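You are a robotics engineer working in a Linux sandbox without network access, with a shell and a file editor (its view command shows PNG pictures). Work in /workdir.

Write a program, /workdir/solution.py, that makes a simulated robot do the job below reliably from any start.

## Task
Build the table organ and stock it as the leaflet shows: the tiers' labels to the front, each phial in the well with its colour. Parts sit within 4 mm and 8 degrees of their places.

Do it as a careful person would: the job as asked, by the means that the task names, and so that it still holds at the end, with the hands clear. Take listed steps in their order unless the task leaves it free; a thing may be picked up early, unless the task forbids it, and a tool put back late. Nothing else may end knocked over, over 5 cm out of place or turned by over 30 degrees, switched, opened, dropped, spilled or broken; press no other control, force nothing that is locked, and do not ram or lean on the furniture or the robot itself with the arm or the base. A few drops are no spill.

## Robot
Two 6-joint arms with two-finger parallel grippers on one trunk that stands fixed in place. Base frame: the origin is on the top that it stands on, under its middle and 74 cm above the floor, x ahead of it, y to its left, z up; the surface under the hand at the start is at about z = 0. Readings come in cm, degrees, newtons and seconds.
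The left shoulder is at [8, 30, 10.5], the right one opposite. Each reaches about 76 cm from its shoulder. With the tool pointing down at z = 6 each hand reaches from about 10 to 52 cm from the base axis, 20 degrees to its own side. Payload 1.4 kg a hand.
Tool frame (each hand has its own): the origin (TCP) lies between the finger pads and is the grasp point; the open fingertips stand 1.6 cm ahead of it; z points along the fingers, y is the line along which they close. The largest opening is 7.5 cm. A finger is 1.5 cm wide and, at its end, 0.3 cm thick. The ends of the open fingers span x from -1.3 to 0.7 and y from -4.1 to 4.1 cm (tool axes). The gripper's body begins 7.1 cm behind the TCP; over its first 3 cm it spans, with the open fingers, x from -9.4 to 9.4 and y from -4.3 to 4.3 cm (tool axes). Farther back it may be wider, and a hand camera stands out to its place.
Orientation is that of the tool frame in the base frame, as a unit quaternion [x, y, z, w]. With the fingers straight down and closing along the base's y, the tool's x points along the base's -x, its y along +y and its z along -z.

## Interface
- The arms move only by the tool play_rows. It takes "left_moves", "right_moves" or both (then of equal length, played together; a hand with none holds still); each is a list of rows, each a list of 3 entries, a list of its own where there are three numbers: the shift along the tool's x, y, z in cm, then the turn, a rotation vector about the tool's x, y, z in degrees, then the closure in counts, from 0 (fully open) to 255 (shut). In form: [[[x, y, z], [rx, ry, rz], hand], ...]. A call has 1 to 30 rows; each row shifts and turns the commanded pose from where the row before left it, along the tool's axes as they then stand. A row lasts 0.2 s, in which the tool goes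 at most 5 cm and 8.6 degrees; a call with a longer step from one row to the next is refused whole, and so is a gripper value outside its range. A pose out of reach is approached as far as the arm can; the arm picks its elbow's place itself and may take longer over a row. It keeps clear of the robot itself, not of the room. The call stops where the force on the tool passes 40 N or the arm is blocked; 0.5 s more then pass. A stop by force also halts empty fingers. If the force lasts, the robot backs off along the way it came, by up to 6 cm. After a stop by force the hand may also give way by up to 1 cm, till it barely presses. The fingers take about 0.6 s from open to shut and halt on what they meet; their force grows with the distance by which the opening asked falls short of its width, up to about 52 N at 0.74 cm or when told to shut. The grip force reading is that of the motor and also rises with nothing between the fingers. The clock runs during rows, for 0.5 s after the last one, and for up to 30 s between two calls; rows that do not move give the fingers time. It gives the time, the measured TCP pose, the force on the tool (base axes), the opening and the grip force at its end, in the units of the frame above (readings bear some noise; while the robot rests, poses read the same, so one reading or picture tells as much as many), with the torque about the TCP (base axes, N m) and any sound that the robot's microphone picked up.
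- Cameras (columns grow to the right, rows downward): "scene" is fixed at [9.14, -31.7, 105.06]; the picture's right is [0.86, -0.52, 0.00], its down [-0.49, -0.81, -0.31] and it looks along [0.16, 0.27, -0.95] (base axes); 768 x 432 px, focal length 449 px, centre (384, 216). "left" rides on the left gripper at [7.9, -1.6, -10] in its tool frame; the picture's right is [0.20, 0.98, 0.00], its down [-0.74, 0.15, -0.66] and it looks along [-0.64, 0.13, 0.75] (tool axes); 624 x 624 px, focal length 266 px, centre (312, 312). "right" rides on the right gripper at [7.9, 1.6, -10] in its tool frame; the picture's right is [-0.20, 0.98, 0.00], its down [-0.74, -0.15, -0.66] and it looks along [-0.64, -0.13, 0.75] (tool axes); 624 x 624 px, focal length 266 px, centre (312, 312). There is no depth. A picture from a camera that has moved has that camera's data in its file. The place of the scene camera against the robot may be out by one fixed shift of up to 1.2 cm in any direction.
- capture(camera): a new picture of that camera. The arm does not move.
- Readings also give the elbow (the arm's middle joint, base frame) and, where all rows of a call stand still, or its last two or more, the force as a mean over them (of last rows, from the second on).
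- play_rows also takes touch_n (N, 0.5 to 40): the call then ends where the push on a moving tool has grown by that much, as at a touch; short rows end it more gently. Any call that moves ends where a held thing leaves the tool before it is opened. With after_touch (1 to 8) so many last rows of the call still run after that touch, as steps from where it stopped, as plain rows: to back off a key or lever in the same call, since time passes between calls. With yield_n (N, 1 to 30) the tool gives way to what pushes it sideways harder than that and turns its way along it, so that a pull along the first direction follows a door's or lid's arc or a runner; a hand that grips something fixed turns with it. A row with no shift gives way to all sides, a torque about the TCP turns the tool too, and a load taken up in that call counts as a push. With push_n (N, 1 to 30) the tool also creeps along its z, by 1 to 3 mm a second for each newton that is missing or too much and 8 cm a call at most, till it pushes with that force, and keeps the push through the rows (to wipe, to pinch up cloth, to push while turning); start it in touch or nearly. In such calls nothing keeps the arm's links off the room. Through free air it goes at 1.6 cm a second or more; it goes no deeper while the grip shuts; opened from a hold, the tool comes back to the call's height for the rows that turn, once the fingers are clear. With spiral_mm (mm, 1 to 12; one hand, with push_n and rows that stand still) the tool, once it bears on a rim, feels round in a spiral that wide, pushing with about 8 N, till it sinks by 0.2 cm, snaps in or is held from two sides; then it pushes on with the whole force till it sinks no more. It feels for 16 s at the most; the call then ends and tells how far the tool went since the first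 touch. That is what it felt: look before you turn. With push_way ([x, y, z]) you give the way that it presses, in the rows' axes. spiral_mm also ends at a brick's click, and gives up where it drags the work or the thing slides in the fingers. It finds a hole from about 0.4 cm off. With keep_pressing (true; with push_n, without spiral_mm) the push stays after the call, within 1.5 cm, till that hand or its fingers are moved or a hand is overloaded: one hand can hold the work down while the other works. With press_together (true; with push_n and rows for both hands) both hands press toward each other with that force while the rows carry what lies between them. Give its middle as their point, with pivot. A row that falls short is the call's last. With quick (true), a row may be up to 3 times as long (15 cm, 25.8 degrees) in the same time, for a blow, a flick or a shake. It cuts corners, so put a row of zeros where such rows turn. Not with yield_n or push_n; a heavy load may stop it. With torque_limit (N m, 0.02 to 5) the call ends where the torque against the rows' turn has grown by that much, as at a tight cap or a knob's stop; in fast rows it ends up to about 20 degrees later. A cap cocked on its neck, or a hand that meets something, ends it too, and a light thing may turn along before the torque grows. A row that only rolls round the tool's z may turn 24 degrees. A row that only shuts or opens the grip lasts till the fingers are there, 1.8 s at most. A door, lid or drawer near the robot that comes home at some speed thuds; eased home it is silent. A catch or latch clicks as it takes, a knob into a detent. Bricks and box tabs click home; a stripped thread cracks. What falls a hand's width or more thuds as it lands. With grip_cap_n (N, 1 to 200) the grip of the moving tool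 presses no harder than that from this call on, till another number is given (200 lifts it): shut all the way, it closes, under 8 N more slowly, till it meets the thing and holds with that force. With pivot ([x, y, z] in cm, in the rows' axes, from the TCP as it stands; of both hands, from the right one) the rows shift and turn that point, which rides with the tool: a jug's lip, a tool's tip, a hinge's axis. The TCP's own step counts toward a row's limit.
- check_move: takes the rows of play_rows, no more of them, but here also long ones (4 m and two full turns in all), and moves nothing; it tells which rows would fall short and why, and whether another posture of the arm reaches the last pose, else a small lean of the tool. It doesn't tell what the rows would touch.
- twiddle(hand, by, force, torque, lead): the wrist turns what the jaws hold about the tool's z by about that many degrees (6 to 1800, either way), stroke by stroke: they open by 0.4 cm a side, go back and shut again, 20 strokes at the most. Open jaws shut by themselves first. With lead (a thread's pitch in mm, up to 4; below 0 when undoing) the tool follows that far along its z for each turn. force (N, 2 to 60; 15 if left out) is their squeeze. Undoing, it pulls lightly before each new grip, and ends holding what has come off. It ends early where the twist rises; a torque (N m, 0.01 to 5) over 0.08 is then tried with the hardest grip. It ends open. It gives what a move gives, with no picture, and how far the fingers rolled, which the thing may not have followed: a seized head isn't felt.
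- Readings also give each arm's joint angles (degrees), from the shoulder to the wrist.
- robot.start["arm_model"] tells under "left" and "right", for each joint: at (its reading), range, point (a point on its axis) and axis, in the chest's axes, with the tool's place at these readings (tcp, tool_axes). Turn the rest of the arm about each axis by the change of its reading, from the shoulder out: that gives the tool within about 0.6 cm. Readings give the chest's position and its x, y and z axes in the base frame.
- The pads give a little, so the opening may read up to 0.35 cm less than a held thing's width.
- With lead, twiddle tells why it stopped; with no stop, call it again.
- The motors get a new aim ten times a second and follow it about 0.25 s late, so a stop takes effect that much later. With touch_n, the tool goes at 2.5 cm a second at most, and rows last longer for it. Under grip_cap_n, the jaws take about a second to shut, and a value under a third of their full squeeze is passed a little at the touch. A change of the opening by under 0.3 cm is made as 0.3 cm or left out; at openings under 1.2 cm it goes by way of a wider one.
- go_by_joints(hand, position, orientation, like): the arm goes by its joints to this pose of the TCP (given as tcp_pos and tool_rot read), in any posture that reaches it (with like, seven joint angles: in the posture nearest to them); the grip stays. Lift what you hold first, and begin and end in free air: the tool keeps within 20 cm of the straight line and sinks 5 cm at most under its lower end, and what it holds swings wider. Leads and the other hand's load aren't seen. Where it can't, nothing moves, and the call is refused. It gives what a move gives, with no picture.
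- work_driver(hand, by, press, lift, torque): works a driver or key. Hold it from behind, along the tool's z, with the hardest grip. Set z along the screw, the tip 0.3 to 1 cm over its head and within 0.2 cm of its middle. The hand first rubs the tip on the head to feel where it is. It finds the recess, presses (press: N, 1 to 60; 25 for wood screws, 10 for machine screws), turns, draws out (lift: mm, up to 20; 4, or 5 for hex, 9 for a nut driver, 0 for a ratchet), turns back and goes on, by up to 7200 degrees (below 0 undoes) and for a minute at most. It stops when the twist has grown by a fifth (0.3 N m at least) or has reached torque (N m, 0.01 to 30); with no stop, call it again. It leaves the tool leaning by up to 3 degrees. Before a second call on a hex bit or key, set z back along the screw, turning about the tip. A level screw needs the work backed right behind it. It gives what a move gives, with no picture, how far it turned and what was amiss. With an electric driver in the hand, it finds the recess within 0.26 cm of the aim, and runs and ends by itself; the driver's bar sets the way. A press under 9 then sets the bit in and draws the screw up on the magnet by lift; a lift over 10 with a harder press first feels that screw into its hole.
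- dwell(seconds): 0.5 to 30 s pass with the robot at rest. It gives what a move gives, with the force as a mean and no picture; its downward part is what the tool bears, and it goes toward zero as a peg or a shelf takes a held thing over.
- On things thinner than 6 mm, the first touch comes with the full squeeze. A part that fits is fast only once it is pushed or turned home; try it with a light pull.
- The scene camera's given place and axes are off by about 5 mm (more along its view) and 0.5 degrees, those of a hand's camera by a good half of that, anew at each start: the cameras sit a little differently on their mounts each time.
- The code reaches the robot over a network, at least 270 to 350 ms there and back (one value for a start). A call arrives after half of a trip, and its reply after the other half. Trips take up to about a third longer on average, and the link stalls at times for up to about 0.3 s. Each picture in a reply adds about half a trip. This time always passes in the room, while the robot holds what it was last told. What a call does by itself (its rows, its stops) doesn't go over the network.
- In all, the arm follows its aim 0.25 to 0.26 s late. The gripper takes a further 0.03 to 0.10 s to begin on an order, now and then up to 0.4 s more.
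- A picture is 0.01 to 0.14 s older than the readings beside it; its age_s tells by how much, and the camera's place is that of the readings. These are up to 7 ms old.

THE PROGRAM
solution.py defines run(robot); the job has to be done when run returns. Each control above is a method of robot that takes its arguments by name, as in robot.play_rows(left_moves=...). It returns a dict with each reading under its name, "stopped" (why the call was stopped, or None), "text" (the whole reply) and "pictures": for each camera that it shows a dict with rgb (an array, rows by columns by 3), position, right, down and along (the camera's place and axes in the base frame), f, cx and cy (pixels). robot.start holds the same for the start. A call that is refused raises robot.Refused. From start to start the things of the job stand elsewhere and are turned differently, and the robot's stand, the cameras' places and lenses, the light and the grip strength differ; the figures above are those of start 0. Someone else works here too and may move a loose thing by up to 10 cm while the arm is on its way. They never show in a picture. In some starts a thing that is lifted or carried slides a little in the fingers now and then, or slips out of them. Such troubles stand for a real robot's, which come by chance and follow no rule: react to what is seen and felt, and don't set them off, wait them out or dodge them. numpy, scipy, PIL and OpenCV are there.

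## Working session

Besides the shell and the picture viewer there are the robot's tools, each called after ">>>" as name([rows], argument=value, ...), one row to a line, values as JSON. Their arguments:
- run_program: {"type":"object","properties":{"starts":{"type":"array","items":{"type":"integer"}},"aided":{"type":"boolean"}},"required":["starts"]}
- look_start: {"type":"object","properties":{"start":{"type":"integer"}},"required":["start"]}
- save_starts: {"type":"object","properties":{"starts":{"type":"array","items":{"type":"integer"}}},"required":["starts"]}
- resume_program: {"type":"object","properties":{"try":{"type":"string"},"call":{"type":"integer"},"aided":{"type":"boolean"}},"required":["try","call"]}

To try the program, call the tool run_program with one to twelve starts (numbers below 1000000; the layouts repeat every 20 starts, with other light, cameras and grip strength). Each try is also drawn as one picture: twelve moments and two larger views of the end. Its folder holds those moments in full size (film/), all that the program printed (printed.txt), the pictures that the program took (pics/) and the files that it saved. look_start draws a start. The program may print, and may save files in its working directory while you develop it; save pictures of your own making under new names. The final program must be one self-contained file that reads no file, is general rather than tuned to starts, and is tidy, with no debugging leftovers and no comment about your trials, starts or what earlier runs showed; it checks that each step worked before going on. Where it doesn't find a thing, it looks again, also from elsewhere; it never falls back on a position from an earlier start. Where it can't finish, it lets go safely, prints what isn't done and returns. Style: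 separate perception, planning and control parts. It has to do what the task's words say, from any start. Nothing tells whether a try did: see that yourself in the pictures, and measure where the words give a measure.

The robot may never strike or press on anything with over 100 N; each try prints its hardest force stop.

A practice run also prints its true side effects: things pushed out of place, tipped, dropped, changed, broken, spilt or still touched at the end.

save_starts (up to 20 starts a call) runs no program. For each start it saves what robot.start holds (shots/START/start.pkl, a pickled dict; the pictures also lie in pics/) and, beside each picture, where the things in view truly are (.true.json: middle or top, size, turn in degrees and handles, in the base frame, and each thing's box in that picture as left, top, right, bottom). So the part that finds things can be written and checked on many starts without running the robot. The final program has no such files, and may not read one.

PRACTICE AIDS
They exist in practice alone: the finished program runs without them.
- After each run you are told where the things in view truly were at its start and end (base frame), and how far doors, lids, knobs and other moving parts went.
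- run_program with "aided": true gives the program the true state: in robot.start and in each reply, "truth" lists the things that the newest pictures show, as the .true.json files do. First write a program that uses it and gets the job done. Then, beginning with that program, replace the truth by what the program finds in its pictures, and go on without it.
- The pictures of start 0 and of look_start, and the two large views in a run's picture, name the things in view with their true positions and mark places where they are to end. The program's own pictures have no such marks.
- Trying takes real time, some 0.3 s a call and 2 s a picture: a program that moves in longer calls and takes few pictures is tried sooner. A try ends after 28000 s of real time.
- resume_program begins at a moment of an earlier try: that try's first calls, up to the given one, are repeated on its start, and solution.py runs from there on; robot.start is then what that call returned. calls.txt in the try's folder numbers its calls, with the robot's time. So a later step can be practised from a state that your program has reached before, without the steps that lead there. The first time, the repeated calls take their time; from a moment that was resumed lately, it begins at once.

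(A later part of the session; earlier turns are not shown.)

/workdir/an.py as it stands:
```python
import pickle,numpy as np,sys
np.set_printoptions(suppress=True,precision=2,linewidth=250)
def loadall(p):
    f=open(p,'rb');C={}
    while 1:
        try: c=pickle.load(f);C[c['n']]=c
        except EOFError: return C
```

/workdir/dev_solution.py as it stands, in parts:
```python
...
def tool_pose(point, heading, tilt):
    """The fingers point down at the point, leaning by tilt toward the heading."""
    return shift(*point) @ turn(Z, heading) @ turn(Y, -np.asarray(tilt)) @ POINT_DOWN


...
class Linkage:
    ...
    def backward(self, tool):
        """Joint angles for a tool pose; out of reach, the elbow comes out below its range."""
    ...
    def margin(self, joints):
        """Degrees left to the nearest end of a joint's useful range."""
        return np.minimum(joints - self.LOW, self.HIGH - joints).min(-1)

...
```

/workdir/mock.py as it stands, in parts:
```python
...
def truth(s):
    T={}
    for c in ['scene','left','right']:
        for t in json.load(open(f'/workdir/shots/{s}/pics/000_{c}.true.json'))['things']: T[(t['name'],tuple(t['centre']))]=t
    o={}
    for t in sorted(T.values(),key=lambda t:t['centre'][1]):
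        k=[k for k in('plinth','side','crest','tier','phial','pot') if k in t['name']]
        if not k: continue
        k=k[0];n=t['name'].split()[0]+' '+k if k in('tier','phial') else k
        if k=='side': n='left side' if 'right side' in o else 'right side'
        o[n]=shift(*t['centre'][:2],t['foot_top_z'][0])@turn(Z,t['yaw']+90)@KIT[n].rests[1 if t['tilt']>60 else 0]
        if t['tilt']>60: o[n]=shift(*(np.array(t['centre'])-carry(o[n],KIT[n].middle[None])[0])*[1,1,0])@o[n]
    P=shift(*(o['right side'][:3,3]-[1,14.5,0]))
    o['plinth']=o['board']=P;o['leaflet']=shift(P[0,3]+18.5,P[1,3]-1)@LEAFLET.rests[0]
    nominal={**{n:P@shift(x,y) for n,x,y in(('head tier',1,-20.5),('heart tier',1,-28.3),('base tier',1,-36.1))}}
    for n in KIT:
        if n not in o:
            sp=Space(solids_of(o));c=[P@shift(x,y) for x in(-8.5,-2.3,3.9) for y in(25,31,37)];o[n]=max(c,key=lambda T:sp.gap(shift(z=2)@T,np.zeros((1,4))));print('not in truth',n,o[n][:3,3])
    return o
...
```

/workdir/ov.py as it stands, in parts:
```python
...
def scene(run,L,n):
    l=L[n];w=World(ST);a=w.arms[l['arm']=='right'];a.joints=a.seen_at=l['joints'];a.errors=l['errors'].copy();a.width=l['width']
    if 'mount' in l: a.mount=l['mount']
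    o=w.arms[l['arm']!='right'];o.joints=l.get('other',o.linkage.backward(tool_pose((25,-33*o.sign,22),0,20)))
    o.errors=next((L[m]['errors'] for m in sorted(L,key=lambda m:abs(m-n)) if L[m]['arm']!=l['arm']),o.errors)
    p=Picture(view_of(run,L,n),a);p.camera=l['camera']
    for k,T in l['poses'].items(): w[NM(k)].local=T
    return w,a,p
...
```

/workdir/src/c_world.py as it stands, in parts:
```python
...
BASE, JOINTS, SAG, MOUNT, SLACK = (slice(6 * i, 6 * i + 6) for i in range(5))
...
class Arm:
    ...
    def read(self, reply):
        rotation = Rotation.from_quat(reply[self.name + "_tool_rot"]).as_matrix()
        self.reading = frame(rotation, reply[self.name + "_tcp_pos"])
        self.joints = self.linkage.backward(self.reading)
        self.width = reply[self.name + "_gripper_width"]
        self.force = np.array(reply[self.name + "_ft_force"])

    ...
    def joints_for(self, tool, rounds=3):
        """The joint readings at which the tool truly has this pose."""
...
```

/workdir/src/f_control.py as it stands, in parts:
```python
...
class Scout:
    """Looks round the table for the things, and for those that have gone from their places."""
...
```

```bash
cd /workdir; python - <<'E'
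s=open('mock.py').read()
s=s.replace("t['foot_top_z'][0])@turn","0 if t['tilt']>60 else t['foot_top_z'][0])@turn")
open('mock.py','w').write(s)
E
export OMP_NUM_THREADS=1 OPENBLAS_NUM_THREADS=1; (timeout 560 python mock.py 1 2 3 4 5 6 7 8 9 10 > /tmp/m1.txt 2>&1 &  timeout 560 python mock.py 11 15 16 19 > /tmp/m2.txt 2>&1; wait); cat /tmp/m1.txt /tmp/m2.txt | cut -c1-150 | uniq -c
```

```text
      1 not in truth red phial [25.  16.   1.2]
      1 == 1 The organ is built and stocked.
      1   cpu 7s sim 630s calls 437 gap 0.47
      1 == 2 The organ is built and stocked.
      1   cpu 10s sim 612s calls 431 gap 0.08
      1     HIT hand 0.08
      1 not in truth red phial [20.  11.   1.2]
      1 == 3 The organ is built and stocked.
      1   cpu 9s sim 627s calls 434 gap 0.45
      1 == 4 The organ is built and stocked.
      1   cpu 8s sim 634s calls 438 gap 0.47
      1 == 5 The organ is built and stocked.
      1   cpu 9s sim 657s calls 456 gap 0.23
      1     MOVE heart tier right 4.55 [ 23.19 -61.94   0.  ] tilt 10 t=184
      1 == 6 The organ is built and stocked.
      1   cpu 8s sim 632s calls 438 gap 0.47
      1 == 7 The organ is built and stocked.
      1   cpu 7s sim 601s calls 428 gap 0.23
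      1 not in truth red phial [25.  16.   1.2]
      1 == 8 The organ is built and stocked.
      1   cpu 18s sim 702s calls 499 gap 0.19
      1     MOVE heart tier right 4.55 [ 37.31 -29.93   1.2 ] tilt 10 t=192
      1     MOVE pot left 2.7 [28.16 25.26  2.57] tilt 100 t=602
      1     MOVE pot left 2.7 [32.72 19.72  1.2 ] tilt 55 t=631
      1 not in truth red phial [25.  16.   1.2]
      1 == 9 The organ is built and stocked.
      1   cpu 7s sim 627s calls 436 gap 0.47
      1 == 10 The organ is built and stocked.
      1   cpu 7s sim 627s calls 435 gap 0.47
      1 == 11 The organ is built and stocked.
      1   cpu 20s sim 731s calls 507 gap -0.51
      1     MOVE crest right 0.72 [ 34.57 -58.19   0.  ] tilt 30 t=33
      1     HIT hand 0.03
      1     HIT hand -0.02
      1     HIT hand -0.51
      1     HIT hand -0.47
      1     HIT hand -0.06
      1     MOVE pot left 2.7 [40.05 26.1   2.57] tilt 110 t=615
      1     MOVE pot left 2.7 [ 24.99 -26.47   1.2 ] tilt 55 t=646
      1 == 15 The organ is built and stocked.
      1   cpu 18s sim 698s calls 485 gap 0.35
      1     MOVE green phial left 2.65 [25.38 10.37  1.2 ] tilt 25 t=263
      1     MOVE pot left 2.7 [37.97 15.36  2.57] tilt 80 t=610
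      1 == 16 The organ is built and stocked.
      1   cpu 18s sim 687s calls 479 gap 0.35
      1     MOVE pot left 2.7 [27.53 24.18  2.57] tilt 100 t=584
      1     MOVE pot left 2.7 [ 23.66 -25.19   1.2 ] tilt 55 t=613
      1 not in truth red phial [20.  11.   1.2]
      1 == 19 The organ is built and stocked.
      1   cpu 18s sim 678s calls 476 gap 0.23
      1     MOVE pot left 2.7 [15.92 35.76  1.37] tilt 90 t=573
      1     MOVE pot left 2.7 [36.51 23.49  1.2 ] tilt 55 t=604
```

```bash
cd /workdir; export OMP_NUM_THREADS=1; python mock.py v=1 11 2 | cut -c1-120 | grep -B2 -A1 HIT
```

```text
    MOVE left side left 0.94 final tilt 35 t=102
    MOVE crest right 0.72 final tilt 45 t=139
    HIT hand 0.03
    HIT hand -0.02
    HIT hand -0.51
    HIT hand -0.47
    HIT hand -0.06
    MOVE head tier right 0.8 final tilt 15 t=187
--
    MOVE left side right 0.94 final tilt 35 t=69
    MOVE crest right 0.72 final tilt 45 t=103
    HIT hand 0.08
    MOVE head tier right 0.8 final tilt 15 t=144
```

>>> run_program(starts=[40,28,31,22])

```text
start 40: the program crashed; ended at 67 s after 20 calls; force stops 0; side effects: none; picture: runs/013_start40/film.png
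truly, at the start (base frame, cm): stepped organ side middle [34.5, 5.5, 8.7], turned -90.0 degrees; stepped organ side middle [34.5, 10.0, 8.7], turned -90.0 degrees; organ crest board middle [34.5, -23.5, 3.4], turned 0.0 degrees; base note tier middle [34.5, -37.3, 2.1], turned -180.0 degrees; brown capped phial middle [31.2, 22.0, 4.2], turned -90.0 degrees; blue capped phial middle [37.4, 28.0, 4.2], turned -90.0 degrees; red capped phial middle [24.8, 17.9, 4.2], turned -90.0 degrees; heart note tier middle [34.5, -45.1, 2.1], turned -180.0 degrees; pink capped phial middle [35.7, 16.6, 4.2], turned -45.0 degrees; purple capped phial middle [24.5, 29.3, 4.2], turned 31.0 degrees; white capped phial middle [31.2, 16.0, 4.2], turned -90.0 degrees; head note tier middle [34.5, -29.5, 2.1], turned -180.0 degrees; yellow capped phial middle [37.4, 22.0, 4.2], turned -90.0 degrees; orange capped phial middle [25.0, 22.0, 4.2], turned -90.0 degrees; green capped phial middle [31.2, 28.0, 4.2], turned -90.0 degrees; china blotter pot middle [46.3, 20.1, 4.3], turned 162.0 degrees
truly, at the end (base frame, cm): stepped organ side middle [34.5, 5.5, 8.7], turned -90.0 degrees; stepped organ side middle [34.5, 10.0, 8.7], turned -90.0 degrees; organ crest board middle [34.5, -23.5, 3.4], turned 0.0 degrees; base note tier middle [34.5, -37.3, 2.1], turned -180.0 degrees; brown capped phial middle [31.2, 22.0, 4.2], turned -90.0 degrees; blue capped phial middle [37.4, 28.0, 4.2], turned -90.0 degrees; heart note tier middle [34.5, -45.1, 2.1], turned -180.0 degrees; pink capped phial middle [35.7, 16.6, 4.2], turned -45.0 degrees; purple capped phial middle [24.5, 29.3, 4.2], turned 31.0 degrees; white capped phial middle [31.2, 16.0, 4.2], turned -90.0 degrees; head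 note tier middle [34.5, -29.5, 2.1], turned -180.0 degrees; yellow capped phial middle [37.4, 22.0, 4.2], turned -90.0 degrees; orange capped phial middle [25.0, 22.0, 4.2], turned -90.0 degrees; green capped phial middle [31.2, 28.0, 4.2], turned -90.0 degrees; china blotter pot middle [46.3, 20.1, 4.3], turned 162.0 degrees; table organ plinth middle [33.5, -9.0, 2.6], turned -90.0 degrees
Traceback (most recent call last):
  File "solution.py", line 2206, in run
    job.work()
    ~~~~~~~~^^
  File "solution.py", line 2180, in work
    if not self.advance():
           ~~~~~~~~~~~~^^
  File "solution.py", line 2150, in advance
    self.scout.survey(self.robot.start)
    ~~~~~~~~~~~~~~~~~^^^^^^^^^^^^^^^^^^
  File "solution.py", line 1876, in survey
    self.look(arm)
    ~~~~~~~~~^^^^^
  File "solution.py", line 1855, in look
    picture = self.driver.look(arm)
  File "solution.py", line 1838, in look
    record_look(self, picture, before)  #DEV
    ~~~~~~~~~~~^^^^^^^^^^^^^^^^^^^^^^^
  File "solution.py", line 585, in record_look
    log('  look',picture.arm.name[0],e[:3],np.degrees(e[3:]),len(picture.matched),' '.join(f"{t.name[:4]}:{v*100:.0f}/{picture.counts[t]}{'!'*t.missed}" for t,v in q.items() if v<.55-.1*(t.name=='board') or t.holder))  #DEV
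                                                                                  ~~~~~~~~^^^^^^^^^^^^^^^^^^^^^^^^^^^^^^^^^^^^^^^^^^^^^^^^^^^^^^^^^^^^^^^^^^^^^^^^^^^^^^^^^^^^^^^^^^^^^^^^^^^^^^^^^^^^^^^^^^^^^^^^^^^^^^
  File "solution.py", line 585, in <genexpr>
    log('  look',picture.arm.name[0],e[:3],np.degrees(e[3:]),len(picture.matched),' '.join(f"{t.name[:4]}:{v*100:.0f}/{picture.counts[t]}{'!'*t.missed}" for t,v in q.items() if v<.55-.1*(t.name=='board') or t.holder))  #DEV
                                                                                                                                          ~~~^~~~~~~~~
TypeError: can't multiply sequence by non-int of type 'numpy.bool'

start 28: the program ran to its end; ended at 314 s after 143 calls; force stops 0; side effects: none; picture: runs/013_start28/film.png
truly, at the start (base frame, cm): stepped organ side middle [34.5, 5.5, 8.7], turned -90.0 degrees; stepped organ side middle [34.5, 10.0, 8.7], turned -90.0 degrees; organ crest board middle [34.5, -23.5, 3.4], turned 0.0 degrees; base note tier middle [34.5, -37.3, 2.1], turned -180.0 degrees; brown capped phial middle [31.2, 22.0, 4.2], turned -90.0 degrees; blue capped phial middle [37.1, 29.2, 4.2], turned 96.0 degrees; red capped phial middle [25.0, 16.0, 4.2], turned -90.0 degrees; heart note tier middle [38.1, -47.8, 2.1], turned 6.0 degrees; pink capped phial middle [37.4, 16.0, 4.2], turned -90.0 degrees; purple capped phial middle [25.0, 28.0, 4.2], turned -90.0 degrees; white capped phial middle [31.2, 16.0, 4.2], turned -90.0 degrees; head note tier middle [34.5, -29.5, 2.1], turned -180.0 degrees; yellow capped phial middle [37.4, 22.0, 4.2], turned -90.0 degrees; orange capped phial middle [25.0, 22.0, 4.2], turned -90.0 degrees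; green capped phial middle [31.2, 28.0, 4.2], turned -90.0 degrees; china blotter pot middle [53.3, 19.3, 1.4], turned -91.0 degrees
truly, at the end (base frame, cm): stepped organ side middle [34.5, 5.5, 8.7], turned -90.0 degrees; stepped organ side middle [34.5, 10.0, 8.7], turned -90.0 degrees; organ crest board middle [34.5, -23.5, 3.4], turned 0.0 degrees; base note tier middle [34.5, -37.3, 2.1], turned -180.0 degrees; brown capped phial middle [31.2, 22.0, 4.2], turned -90.0 degrees; blue capped phial middle [37.1, 29.2, 4.2], turned 96.0 degrees; red capped phial middle [25.0, 16.0, 4.2], turned -90.0 degrees; heart note tier middle [38.1, -47.8, 2.1], turned 6.0 degrees; pink capped phial middle [37.4, 16.0, 4.2], turned -90.0 degrees; purple capped phial middle [25.0, 28.0, 4.2], turned -90.0 degrees; white capped phial middle [31.2, 16.0, 4.2], turned -90.0 degrees; head note tier middle [34.5, -29.5, 2.1], turned -180.0 degrees; yellow capped phial middle [37.4, 22.0, 4.2], turned -90.0 degrees; orange capped phial middle [25.0, 22.0, 4.2], turned -90.0 degrees; green capped phial middle [31.2, 28.0, 4.2], turned -90.0 degrees; china blotter pot middle [53.3, 19.3, 1.4], turned -91.0 degrees
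Stopped: there is no clear path
Not done: right side, left side, crest, head tier, heart tier, base tier, green phial, orange phial, yellow phial, white phial, purple phial, pink phial, red phial, blue phial, brown phial, pot

start 31: the program crashed; ended at 58 s after 14 calls; force stops 0; side effects: none; picture: runs/013_start31/film.png
truly, at the start (base frame, cm): stepped organ side middle [34.5, 5.5, 8.7], turned -90.0 degrees; stepped organ side middle [34.5, 10.0, 8.7], turned -90.0 degrees; organ crest board middle [47.3, -3.8, 3.4], turned 89.0 degrees; base note tier middle [34.5, -37.3, 2.1], turned -180.0 degrees; brown capped phial middle [30.9, 20.9, 4.2], turned -10.0 degrees; blue capped phial middle [37.4, 28.0, 4.2], turned -90.0 degrees; red capped phial middle [25.0, 16.0, 4.2], turned -90.0 degrees; heart note tier middle [38.8, -47.9, 2.1], turned 179.0 degrees; pink capped phial middle [37.4, 16.0, 4.2], turned -90.0 degrees; purple capped phial middle [25.0, 28.0, 4.2], turned -90.0 degrees; white capped phial middle [32.3, 14.8, 4.2], turned -67.0 degrees; head note tier middle [34.5, -29.5, 2.1], turned -180.0 degrees; yellow capped phial middle [37.4, 22.0, 4.2], turned -90.0 degrees; orange capped phial middle [23.8, 22.7, 4.2], turned -169.0 degrees; green capped phial middle [31.2, 28.0, 4.2], turned -90.0 degrees; china blotter pot middle [53.4, 16.5, 1.4], turned -89.0 degrees
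truly, at the end (base frame, cm): stepped organ side middle [34.5, 5.5, 8.7], turned -90.0 degrees; stepped organ side middle [34.5, 10.0, 8.7], turned -90.0 degrees; organ crest board middle [47.3, -3.8, 3.4], turned 89.0 degrees; base note tier middle [34.5, -37.3, 2.1], turned -180.0 degrees; brown capped phial middle [30.9, 20.9, 4.2], turned -10.0 degrees; blue capped phial middle [37.4, 28.0, 4.2], turned -90.0 degrees; red capped phial middle [25.0, 16.0, 4.2], turned -90.0 degrees; heart note tier middle [38.8, -47.9, 2.1], turned 179.0 degrees; pink capped phial middle [37.4, 16.0, 4.2], turned -90.0 degrees; purple capped phial middle [25.0, 28.0, 4.2], turned -90.0 degrees; white capped phial middle [32.3, 14.8, 4.2], turned -67.0 degrees; head note tier middle [34.5, -29.5, 2.1], turned -180.0 degrees; yellow capped phial middle [37.4, 22.0, 4.2], turned -90.0 degrees; orange capped phial middle [23.8, 22.7, 4.2], turned -169.0 degrees; green capped phial middle [31.2, 28.0, 4.2], turned -90.0 degrees; china blotter pot middle [53.4, 16.5, 1.4], turned -89.0 degrees
Traceback (most recent call last):
  File "solution.py", line 2206, in run
    job.work()
    ~~~~~~~~^^
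  File "solution.py", line 2180, in work
    if not self.advance():
           ~~~~~~~~~~~~^^
  File "solution.py", line 2150, in advance
    self.scout.survey(self.robot.start)
    ~~~~~~~~~~~~~~~~~^^^^^^^^^^^^^^^^^^
  File "solution.py", line 1876, in survey
    self.look(arm)
    ~~~~~~~~~^^^^^
  File "solution.py", line 1855, in look
    picture = self.driver.look(arm)
  File "solution.py", line 1838, in look
    record_look(self, picture, before)  #DEV
    ~~~~~~~~~~~^^^^^^^^^^^^^^^^^^^^^^^
  File "solution.py", line 585, in record_look
    log('  look',picture.arm.name[0],e[:3],np.degrees(e[3:]),len(picture.matched),' '.join(f"{t.name[:4]}:{v*100:.0f}/{picture.counts[t]}{'!'*t.missed}" for t,v in q.items() if v<.55-.1*(t.name=='board') or t.holder))  #DEV
                                                                                  ~~~~~~~~^^^^^^^^^^^^^^^^^^^^^^^^^^^^^^^^^^^^^^^^^^^^^^^^^^^^^^^^^^^^^^^^^^^^^^^^^^^^^^^^^^^^^^^^^^^^^^^^^^^^^^^^^^^^^^^^^^^^^^^^^^^^^^
  File "solution.py", line 585, in <genexpr>
    log('  look',picture.arm.name[0],e[:3],np.degrees(e[3:]),len(picture.matched),' '.join(f"{t.name[:4]}:{v*100:.0f}/{picture.counts[t]}{'!'*t.missed}" for t,v in q.items() if v<.55-.1*(t.name=='board') or t.holder))  #DEV
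                                                                                                                                          ~~~^~~~~~~~~
TypeError: can't multiply sequence by non-int of type 'numpy.bool'

start 22: the program ran to its end; ended at 80 s after 44 calls; force stops 0; side effects: none; picture: runs/013_start22/film.png
truly, at the start (base frame, cm): stepped organ side middle [34.5, 0.5, 8.7], turned -90.0 degrees; stepped organ side middle [34.5, 5.0, 8.7], turned -90.0 degrees; organ crest board middle [48.5, -28.4, 2.2], turned -90.0 degrees; base note tier middle [34.5, -42.3, 2.1], turned -180.0 degrees; brown capped phial middle [31.2, 17.0, 4.2], turned -90.0 degrees; blue capped phial middle [37.4, 23.0, 4.2], turned -90.0 degrees; red capped phial middle [25.0, 11.0, 4.2], turned -90.0 degrees; heart note tier middle [34.5, -50.1, 2.1], turned -180.0 degrees; pink capped phial middle [38.6, 9.3, 4.2], turned -58.0 degrees; purple capped phial middle [25.0, 23.0, 4.2], turned -90.0 degrees; white capped phial middle [31.2, 11.0, 4.2], turned -90.0 degrees; head note tier middle [34.5, -34.5, 2.1], turned -180.0 degrees; yellow capped phial middle [37.4, 18.2, 4.2], turned -134.0 degrees; orange capped phial middle [25.0, 17.0, 4.2], turned -90.0 degrees; green capped phial middle [31.2, 23.0, 4.2], turned -90.0 degrees; china blotter pot middle [44.9, 11.4, 4.3], turned -60.0 degrees
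truly, at the end (base frame, cm): stepped organ side middle [34.5, 0.5, 8.7], turned -90.0 degrees; organ crest board middle [48.5, -28.4, 2.2], turned -90.0 degrees; base note tier middle [34.5, -42.3, 2.1], turned -180.0 degrees; brown capped phial middle [31.2, 17.0, 4.2], turned -90.0 degrees; blue capped phial middle [37.4, 23.0, 4.2], turned -90.0 degrees; heart note tier middle [34.5, -50.1, 2.1], turned -180.0 degrees; pink capped phial middle [38.6, 9.3, 4.2], turned -58.0 degrees; purple capped phial middle [25.0, 23.0, 4.2], turned -90.0 degrees; head note tier middle [34.5, -34.5, 2.1], turned -180.0 degrees; yellow capped phial middle [37.4, 18.2, 4.2], turned -134.0 degrees; orange capped phial middle [25.0, 17.0, 4.2], turned -90.0 degrees; green capped phial middle [31.2, 23.0, 4.2], turned -90.0 degrees; china blotter pot middle [44.9, 11.4, 4.3], turned -60.0 degrees; table organ plinth middle [33.5, -14.0, 2.6], turned -90.0 degrees; organ parts board middle [34.5, -14.0, 1.2], turned -90.0 degrees; purple t-shirt middle [19.5, 61.2, 2.6], its own corners (two of the hem, then the upper outer ends) [[14.0, 58.9, 0.6], [16.6, 63.6, 0.2], [20.4, 57.8, 0.1], [19.3, 75.8, 0.7]], the middle of its top edge [23.5, 65.0, 0.2], 20% lying open
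Stopped: there is no clear path
Not done: right side, left side, crest, head tier, heart tier, base tier, green phial, orange phial, yellow phial, white phial, purple phial, pink phial, red phial, blue phial, brown phial, pot
```

```bash
cd /workdir; sed -i "s/'!'\*t.missed/'!'*int(t.missed)/" src/dev_log.py; cut -c1-170 runs/013_start22/log.txt; echo; cut -c1-170 runs/013_start40/log.txt | head -50
```

```text
  0 fingers left 0.76 [ 0.01 -0.05  0.03]
  1 fingers right 0.72 [ 0.36  0.1  -0.11]
  4   search plinth FOUND 1 1.22 0.92 [ 33.93 -15.82   2.13] 4 1.0
  5   look r [-0.06  1.3   0.19] [ 4.51 -0.64 -4.94] 2 
  7   look r [ 0.09 -0.19  0.01] [-0.12 -0.03  0.93] 2 
  7 TROUBLE there is no clear path
  9   look r [-0.09 -0.02 -0.01] [ 0.17 -0.06  0.34] 2 
 11   look r [-0.07 -0.04  0.01] [-0.13  0.08 -0.15] 2 
 11 TROUBLE there is no clear path
 13   look r [-0.04 -0.04 -0.02] [ 0.05 -0.09  0.25] 2 
 15   look r [-0.05 -0.01  0.01] [-0.01  0.14 -0.31] 2 
 15 TROUBLE there is no clear path
 17   look r [-0.   -0.06 -0.01] [-0.07  0.01  0.18] 2 
 19   look r [-0.   -0.02  0.  ] [ 0.04 -0.05 -0.1 ] 2 
 19 TROUBLE there is no clear path
 21   look r [-0.03 -0.02  0.01] [ 0.05 -0.05  0.15] 2 
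 23   look r [-0.03 -0.02  0.  ] [-0.08  0.09 -0.19] 2 
 23 TROUBLE there is no clear path
 25   look r [ 0.01 -0.03 -0.01] [0.02 0.   0.22] 2 
 27   look r [-0.04 -0.02  0.02] [ 0.03  0.06 -0.23] 2 
 27 TROUBLE there is no clear path
 29   look r [ 0.02 -0.03 -0.01] [-0.   -0.11  0.17] 2 
 31   look r [-0.03 -0.02  0.  ] [-0.08  0.09 -0.17] 2 
 31 TROUBLE there is no clear path
 33   look r [ 0.01 -0.02 -0.01] [ 0.02 -0.07  0.14] 2 
 35   look r [-0.04 -0.02  0.02] [ 0.02  0.09 -0.28] 2 
 35 TROUBLE there is no clear path
 37   look r [ 0.02 -0.03 -0.01] [ 0.01 -0.07  0.15] 2 
 39   look r [-0.02 -0.04  0.01] [-0.09  0.04 -0.15] 2 
 39 TROUBLE there is no clear path
 41   look r [ 0.01 -0.03 -0.01] [0.03 0.01 0.2 ] 2 
 43   look r [-0.03  0.    0.01] [ 0.05  0.08 -0.14] 2 
 43 TROUBLE there is no clear path

  0 fingers left 0.75 [-0.07  0.11  0.03]
  1 fingers right 0.73 [-0.44  0.25  0.55]
  4   search plinth FOUND 1 1.25 0.93 [33.64 -8.75  2.39] 1 1.0
  5   look r [-0.12  0.17  0.19] [ 0.44  0.66 -0.84] 2 
  7   look r [-0.07 -0.06 -0.01] [ 0.11 -0.02  0.05] 2 
  9   look r [-0.19 -0.23 -0.12] [-0.13 -0.06  0.04] 2 
 11   look r [-0.    0.25  0.12] [-0.21 -0.16  0.09] 2 
 12   search leaflet FOUND 0 1.19 0.83 [ 65.32 -20.41   9.94] -1 0.87
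 12   search head tier FOUND 0 1.26 0.94 [ 34.23 -29.18   2.05] -90 1.0
 12   search heart tier FOUND 0 1.07 0.82 [ 34.23 -44.66   2.05] 90 1.0
 12   search base tier FOUND 0 1.13 0.84 [ 34.28 -36.89   2.05] -90 1.0
 12   search green phial FOUND 0 0.88 0.81 [36.9  28.5   4.22] 57 1.0
 12   search orange phial FOUND 0 0.88 0.81 [30.8  16.43  4.22] -124 1.0
 12   search yellow phial FOUND 0 0.87 0.79 [24.35 18.32  4.22] -107 1.0
 12   search white phial FOUND 0 0.88 0.75 [30.72 22.34  4.22] 127 1.0
 12   search purple phial FOUND 0 0.81 0.78 [35.29 17.06  4.22] 81 1.0
 12   search pink phial none 0 0.73 0.7 [36.96 22.38  4.22] 161 1.0
 12   search red phial FOUND 0 0.8 0.75 [30.63 28.5   4.22] -97 1.0
 12   search blue phial none 0 0.7 0.67 [36.92 22.27  4.22] -129 1.0
 12   search brown phial none 0 0.62 0.54 [59.56 29.21  4.22] -27 1.0
 12   search right side FOUND 0 1.12 0.79 [34.07  5.82  8.69] 0 1.0
 12   search left side none 0 0.86 0.5 [53.16 23.46  8.69] -127 1.0
 12   search crest FOUND 0 1.02 0.72 [ 34.24 -23.18   3.42] 91 1.0
 12   search pot FOUND 0 0.92 0.69 [46.03 20.8   4.25] 177 1.0
 14   look l [-0.26  0.91  0.18] [ 0.97  0.31 -2.48] 14 
 16   look l [ 0.18  0.09 -0.02] [ 0.11  0.06 -0.08] 11 
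 18   look l [-0.05 -0.05  0.02] [-0.03 -0.07 -0.19] 11 
```

```bash
cd /workdir; cut -c1-150 runs/013_start28/log.txt | head -24;  cut -c1-170 runs/013_start31/log.txt | head -50; python ov.py 013_start40 1 3 5 7 9 11 14 16
```

```text
  0 fingers left 0.75 [ 0.    0.15 -0.24]
  1 fingers right 0.73 [-0.17  0.14 -0.19]
  4   search plinth FOUND 1 1.24 0.93 [32.78 -7.46  2.64] 0 1.0
  5   look r [ 0.26 -1.05  0.07] [-2.87 -1.2   4.13] 2 
  7   look r [-0.34  0.72  0.04] [ 0.19  0.61 -3.79] 2 
  9   look r [-0.25 -0.11 -0.01] [-0.39  0.31  0.02] 2 
 11   look r [-0.01 -0.12  0.  ] [-0.02  0.26 -0.12] 2 
 12   search leaflet FOUND 0 1.21 0.86 [ 64.39 -11.04   9.94] 2 0.87
 12   search head tier FOUND 0 1.28 0.94 [ 34.4  -30.02   2.05] 90 1.0
 12   search heart tier FOUND 0 1.16 0.85 [ 37.93 -48.27   2.05] 96 1.0
 12   search base tier FOUND 0 1.22 0.89 [ 34.34 -37.75   2.05] 90 1.0
 12   search green phial FOUND 0 0.86 0.66 [31.22 27.79  4.22] 60 1.0
 12   search orange phial FOUND 0 0.86 0.71 [31.01 21.53  4.22] 67 1.0
 12   search yellow phial FOUND 0 0.96 0.78 [37.4  21.6   4.22] 87 1.0
 12   search white phial FOUND 0 1.01 0.74 [31.2  15.68  4.22] 148 1.0
 12   search purple phial FOUND 0 0.83 0.77 [37.16 28.9   4.22] 15 1.0
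 12   search pink phial FOUND 0 0.9 0.72 [37.53 15.89  4.22] -78 1.0
 12   search red phial FOUND 0 0.96 0.77 [24.91 15.56  4.22] 147 1.0
 12   search blue phial none 0 0.66 0.63 [24.61 24.46  5.81] -108 1.0
 12   search brown phial none 0 0.54 0.51 [61.3  28.9   4.22] -80 1.0
 12   search right side FOUND 0 1.06 0.74 [34.43  4.94  8.7 ] 0 1.0
 12   search left side none 0 0.84 0.49 [54.75 21.98  7.49] -134 1.0
 12   search crest FOUND 0 0.95 0.71 [ 34.36 -24.05   3.41] 90 1.0
 12   search pot none 0 0.69 0.54 [30.25 13.52  5.84] 80 1.0
  0 fingers left 0.76 [ 0.52  0.08 -0.4 ]
  1 fingers right 0.74 [ 0.13  0.15 -0.23]
  4   search plinth FOUND 1 1.23 0.93 [34.5  -7.34  3.76] -1 1.0
  5   look r [-0.24 -0.51  0.25] [-2.31  3.06  1.35] 2 
  7   look r [-0.21 -0.04  0.01] [-0.15  0.41  0.38] 2 
  9   look r [-0.52 -0.1   0.01] [ 0.03  0.12 -0.14] 2 
 11   look r [-0.06  0.05  0.01] [-0.24  0.04 -0.2 ] 2 boar:41/323
 12   search leaflet FOUND 0 1.03 0.75 [ 63.44 -11.84  11.14] -3 0.87
 12   search head tier FOUND 0 1.24 0.91 [ 33.03 -29.39   2.05] -90 1.0
 12   search heart tier FOUND 0 1.12 0.82 [ 37.45 -47.81   2.05] 89 1.0
 12   search base tier FOUND 0 1.18 0.87 [ 33.06 -37.18   2.05] 90 1.0
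 12   search green phial FOUND 0 0.79 0.72 [29.21 21.18  4.22] -111 1.0
 12   search orange phial none 0 0.73 0.52 [47.73 18.83  5.81] 121 1.0
 12   search yellow phial none 0 0.77 0.72 [35.83 28.61  4.22] -57 1.0
 12   search white phial FOUND 0 0.91 0.7 [30.71 15.23  4.22] 55 1.0
 12   search purple phial FOUND 0 0.79 0.72 [23.26 16.18  4.22] 66 1.0
 12   search pink phial FOUND 0 0.85 0.71 [35.85 16.41  4.22] -21 1.0
 12   search red phial FOUND 0 0.78 0.74 [35.77 28.49  4.22] 6 1.0
 12   search blue phial none 0 0.66 0.62 [22.85 28.06  4.22] -74 1.0
 12   search brown phial none 0 0.66 0.59 [45.58 -3.53  4.14] -98 0.0
 12   search right side FOUND 0 1.07 0.74 [32.79  5.54  8.72] 1 1.0
 12   search left side FOUND 0 0.87 0.52 [52.79 24.55  8.69] -122 1.0
 12   search crest FOUND 0 0.9 0.77 [45.81 -3.54  3.42] 180 1.0
 12   search pot FOUND 0 0.81 0.65 [23.83 36.07  3.05] -60 1.0
```

View /workdir/v/a.png

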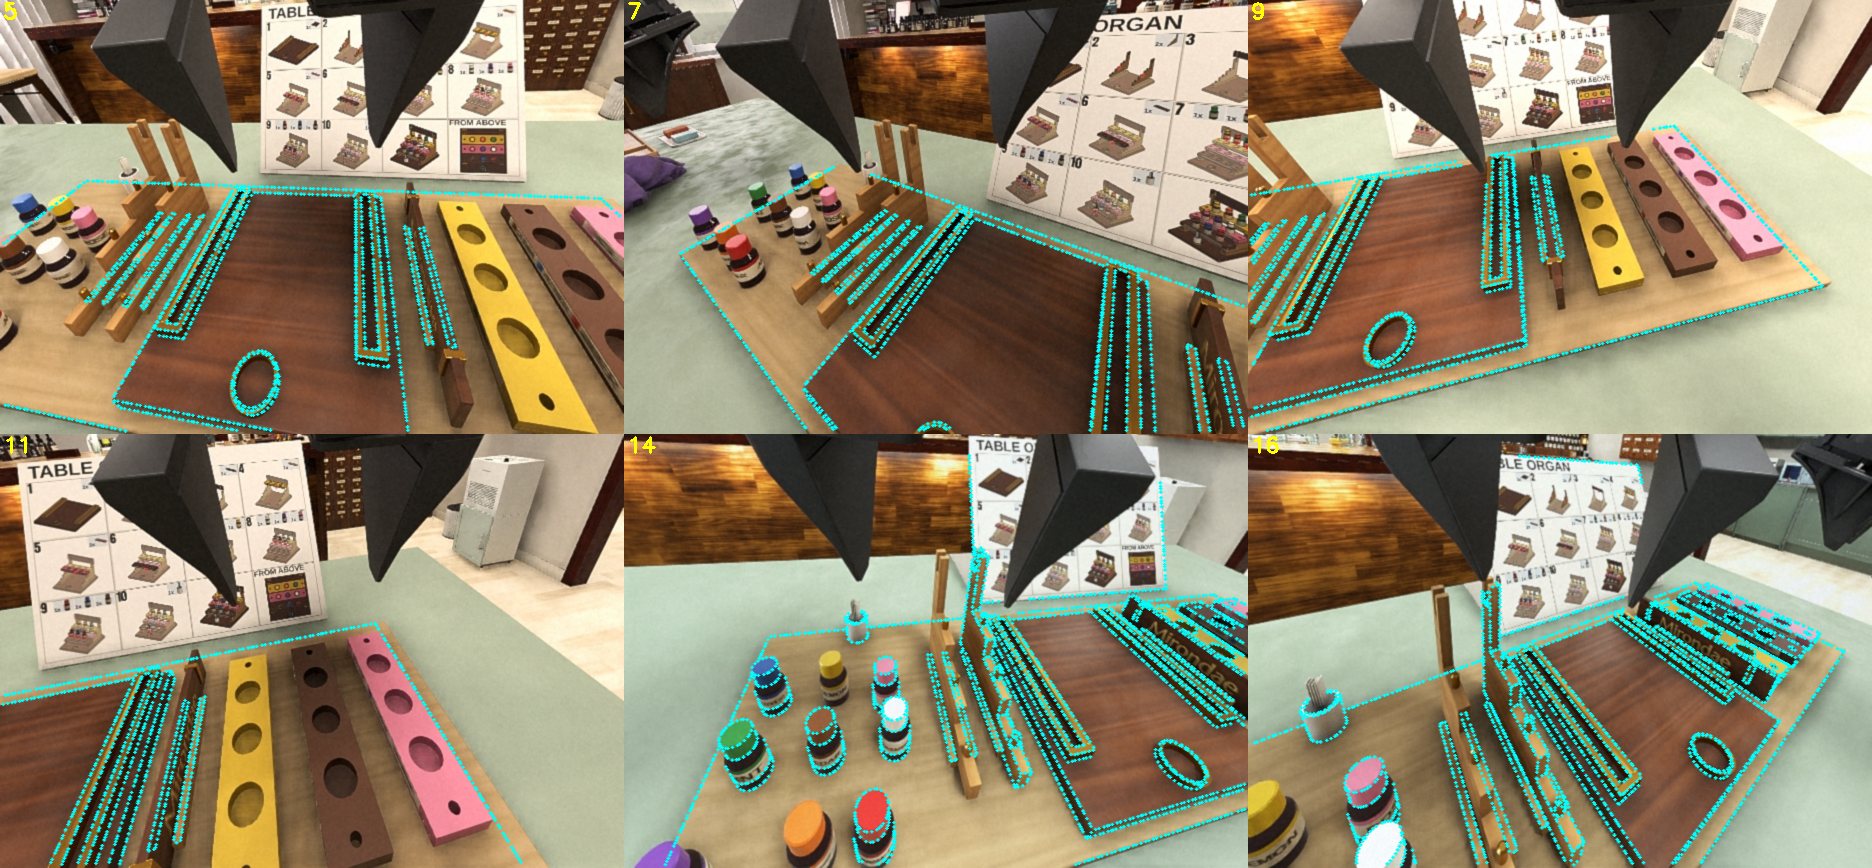

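```bash
cd /workdir; cut -c1-150 runs/013_start28/log.txt | sed -n 25,70p; cat > /tmp/q.py <<'E'
from ov import *
for r in('013_start22','013_start28','013_start40'):
    L=loadall(f'runs/{r}/looks.pkl')
    for n in (5,7,max(L)):
        w,a,p=scene('runs/'+r,L,n)
        print(r,n,a.name,a.errors[JOINTS],a.errors[SAG])
    for (x,y,z),h,t in Scout.OVERVIEWS:
        T=tool_pose((x,y*a.sign,z),h*a.sign,t);j=a.joints_for(T);print('   ',j,a.linkage.margin(j),a.linkage.backward(T))
E
PYTHONPATH=. python /tmp/q.py
```

```text
 14   look l [-0.83 -1.76  0.01] [-3.81 -2.06  3.53] 15 
 16   look l [0.17 0.09 0.  ] [ 0.16 -0.1  -0.18] 11 
 16 TROUBLE there is no clear path
 19   look r [0.1  0.1  0.01] [-0.07 -0.01 -0.16] 14 
 21   look r [-0.03 -0.03  0.06] [-0.18  0.09 -0.02] 12 
 23   look r [ 0.06  0.02 -0.01] [0.14 0.01 0.1 ] 8 
 25   look r [ 0.02 -0.05 -0.03] [-0.01  0.07 -0.01] 7 
 26   search blue phial FOUND 0 0.84 0.82 [24.96 21.56  4.22] -175 1.0
 26   search brown phial FOUND 0 0.85 0.83 [24.98 27.49  4.22] 92 1.0
 26   search left side FOUND 0 1.02 0.71 [34.45  9.54  8.69] 0 1.0
 26   search pot none 0 0.7 0.43 [52.69 18.58  2.57] 1 0.0
 28   look l [ 0.03 -0.04  0.03] [ 0.04 -0.07  0.1 ] 18 
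 30   look l [ 0.02  0.04 -0.  ] [-0.06 -0.03  0.07] 12 
 30 TROUBLE there is no clear path
 33   look r [-0.01  0.    0.01] [ 0.08 -0.1  -0.08] 15 
 35   look r [-0.01 -0.03 -0.  ] [-0.09 -0.   -0.09] 15 
 37   look r [-0.    0.02  0.01] [0.13 0.06 0.21] 8 
 39   look r [ 0.02 -0.02 -0.  ] [-0.06 -0.   -0.05] 7 
 40   search pot FOUND 0 0.88 0.64 [53.44 18.79  1.37] -1 0.0
 42   look l [0.   0.   0.01] [ 0.03  0.02 -0.12] 19 
 44   look l [ 0.01 -0.05 -0.03] [-0.03  0.02 -0.14] 13 
 44 TROUBLE there is no clear path
 47   look r [-0.02 -0.01  0.02] [ 0.06 -0.03 -0.03] 15 
 49   look r [-0.01  0.02 -0.03] [-0.12  0.07 -0.2 ] 15 
 51   look r [-0.   -0.01  0.02] [0.07 0.06 0.2 ] 8 
 53   look r [ 0.02 -0.01  0.  ] [-0.04 -0.07 -0.03] 7 
 56   look l [-0.02  0.03  0.04] [-0.01 -0.01  0.18] 19 
 58   look l [ 0.01 -0.01 -0.01] [0.07 0.03 0.04] 13 
 58 TROUBLE there is no clear path
 61   look r [-0.01  0.01 -0.  ] [ 0.04  0.06 -0.09] 15 
 63   look r [ 0.   -0.01  0.02] [ 0.02 -0.11 -0.03] 15 
 65   look r [-0.03 -0.02  0.02] [0.04 0.05 0.23] 8 
 67   look r [ 0.02 -0.02 -0.02] [-0.05  0.05  0.01] 7 
 70   look l [0.01 0.02 0.01] [-0.05  0.04 -0.07] 19 
 72   look l [-0.    0.    0.03] [ 0.   -0.11  0.13] 13 
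 72 TROUBLE there is no clear path
 75   look r [-0.02  0.03  0.01] [ 0.1  -0.01 -0.31] 15 
 77   look r [-0.   -0.02 -0.01] [-0.12  0.01  0.09] 15 
 79   look r [ 0.02  0.   -0.01] [0.09 0.02 0.23] 8 
 81   look r [-0.01  0.    0.02] [-0.05  0.03 -0.06] 7 
 84   look l [ 0.02 -0.01 -0.02] [ 0.06 -0.03 -0.06] 19 
 86   look l [-0.04  0.03  0.02] [0.06 0.11 0.04] 13 
 86 TROUBLE there is no clear path
 89   look r [ 0.03  0.04 -0.02] [ 0.03 -0.04 -0.18] 15 
 91   look r [-0.03 -0.03  0.02] [-0.03  0.04 -0.06] 15 
 93   look r [ 0.  0. -0.] [0.06 0.03 0.19] 9 Traceback (most recent call last):
  File "/tmp/q.py", line 1, in <module>
    from ov import *
  File "/workdir/ov.py", line 4, in <module>
    exec(open('dev_solution.py').read())
    ~~~~^^^^^^^^^^^^^^^^^^^^^^^^^^^^^^^^
  File "<string>", line 12, in <module>
ModuleNotFoundError: No module named 'cv2'
```

```bash
cd /workdir; cp /tmp/q.py q.py; python q.py
```

```text
013_start22 5 right [-0.15 -0.12 -0.   -1.66 -2.1   5.72] [ 0.    0.29 -0.21  1.07  4.43  0.1 ]
013_start22 7 right [-0.16 -0.16 -0.   -1.63 -2.35  4.8 ] [ 0.    0.3  -0.2   1.09  4.5   0.1 ]
013_start22 43 right [-0.15 -0.66  0.1  -1.18 -1.89  4.8 ] [ 0.    0.3  -0.14  1.52  5.42  0.1 ]
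    [37.56 -3.4  83.79 80.96 98.28 11.45] 6.044328739944092 [37.39 -5.62 85.48 79.05 96.43 16.19]
    [44.98  1.55 80.71 72.01 91.57 -4.81] 14.991054003534202 [45.   -0.61 82.48 70.13 90.    0.  ]
    [ 19.07 -14.09  93.79  89.62  96.63  13.53] -2.6215550150556766 [ 18.21 -16.27  95.23  87.71  94.34  17.7 ]
    [-13.76  -9.17  88.56  81.47  87.35 -18.  ] 5.531701167309194 [-15.36 -10.79  89.83  79.68  84.31 -14.29]
013_start28 5 right [-0.15  0.24  0.33 -0.06 -0.31 -4.85] [ 0.    0.33 -0.16  1.15  4.36  0.1 ]
013_start28 7 right [-0.14  0.42  0.31  0.03  0.76 -1.22] [ 0.    0.35 -0.17  1.12  4.1   0.1 ]
013_start28 142 left [-0.14 -0.13 -0.2  -2.28 -1.73  3.91] [ 0.    0.4  -0.2   1.08  4.86  0.1 ]
    [34.95 -3.47 84.07 81.57 96.57 10.15] 5.427644233945514 [37.39 -5.62 85.48 79.05 96.43 16.19]
    [42.61  1.24 81.06 72.98 89.71 -5.71] 14.021079058849836 [45.   -0.61 82.48 70.13 90.    0.  ]
    [ 16.23 -13.45  93.8   90.01  95.27  11.82] -3.0051434962827983 [ 18.21 -16.27  95.23  87.71  94.34  17.7 ]
    [-14.93  -7.6   87.87  82.13  86.45 -18.05] 4.865624559124086 [-15.36 -10.79  89.83  79.68  84.31 -14.29]
013_start40 5 right [-0.15  0.27  0.36  0.03 -1.6   1.02] [ 0.    0.33 -0.16  1.15  4.41  0.1 ]
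013_start40 7 right [-0.14  0.17  0.39  0.09 -1.68  0.99] [ 0.    0.3  -0.16  1.17  4.44  0.1 ]
013_start40 18 left [-0.38 -0.03  0.39  0.63 -1.79 -3.09] [ 0.    0.36 -0.13  1.23  4.59  0.1 ]
    [37.39 -4.74 84.8  78.27 97.56 19.03] 8.733919433963123 [37.39 -5.62 85.48 79.05 96.43 16.19]
    [44.94  0.17 81.73 69.37 90.91  2.92] 17.632882054538996 [45.   -0.61 82.48 70.13 90.    0.  ]
    [ 18.63 -15.22  94.67  86.96  95.87  20.79] 0.04238780694169009 [ 18.21 -16.27  95.23  87.71  94.34  17.7 ]
    [-14.05  -9.94  89.38  78.86  86.56 -10.52] 8.139905381458817 [-15.36 -10.79  89.83  79.68  84.31 -14.29]
```

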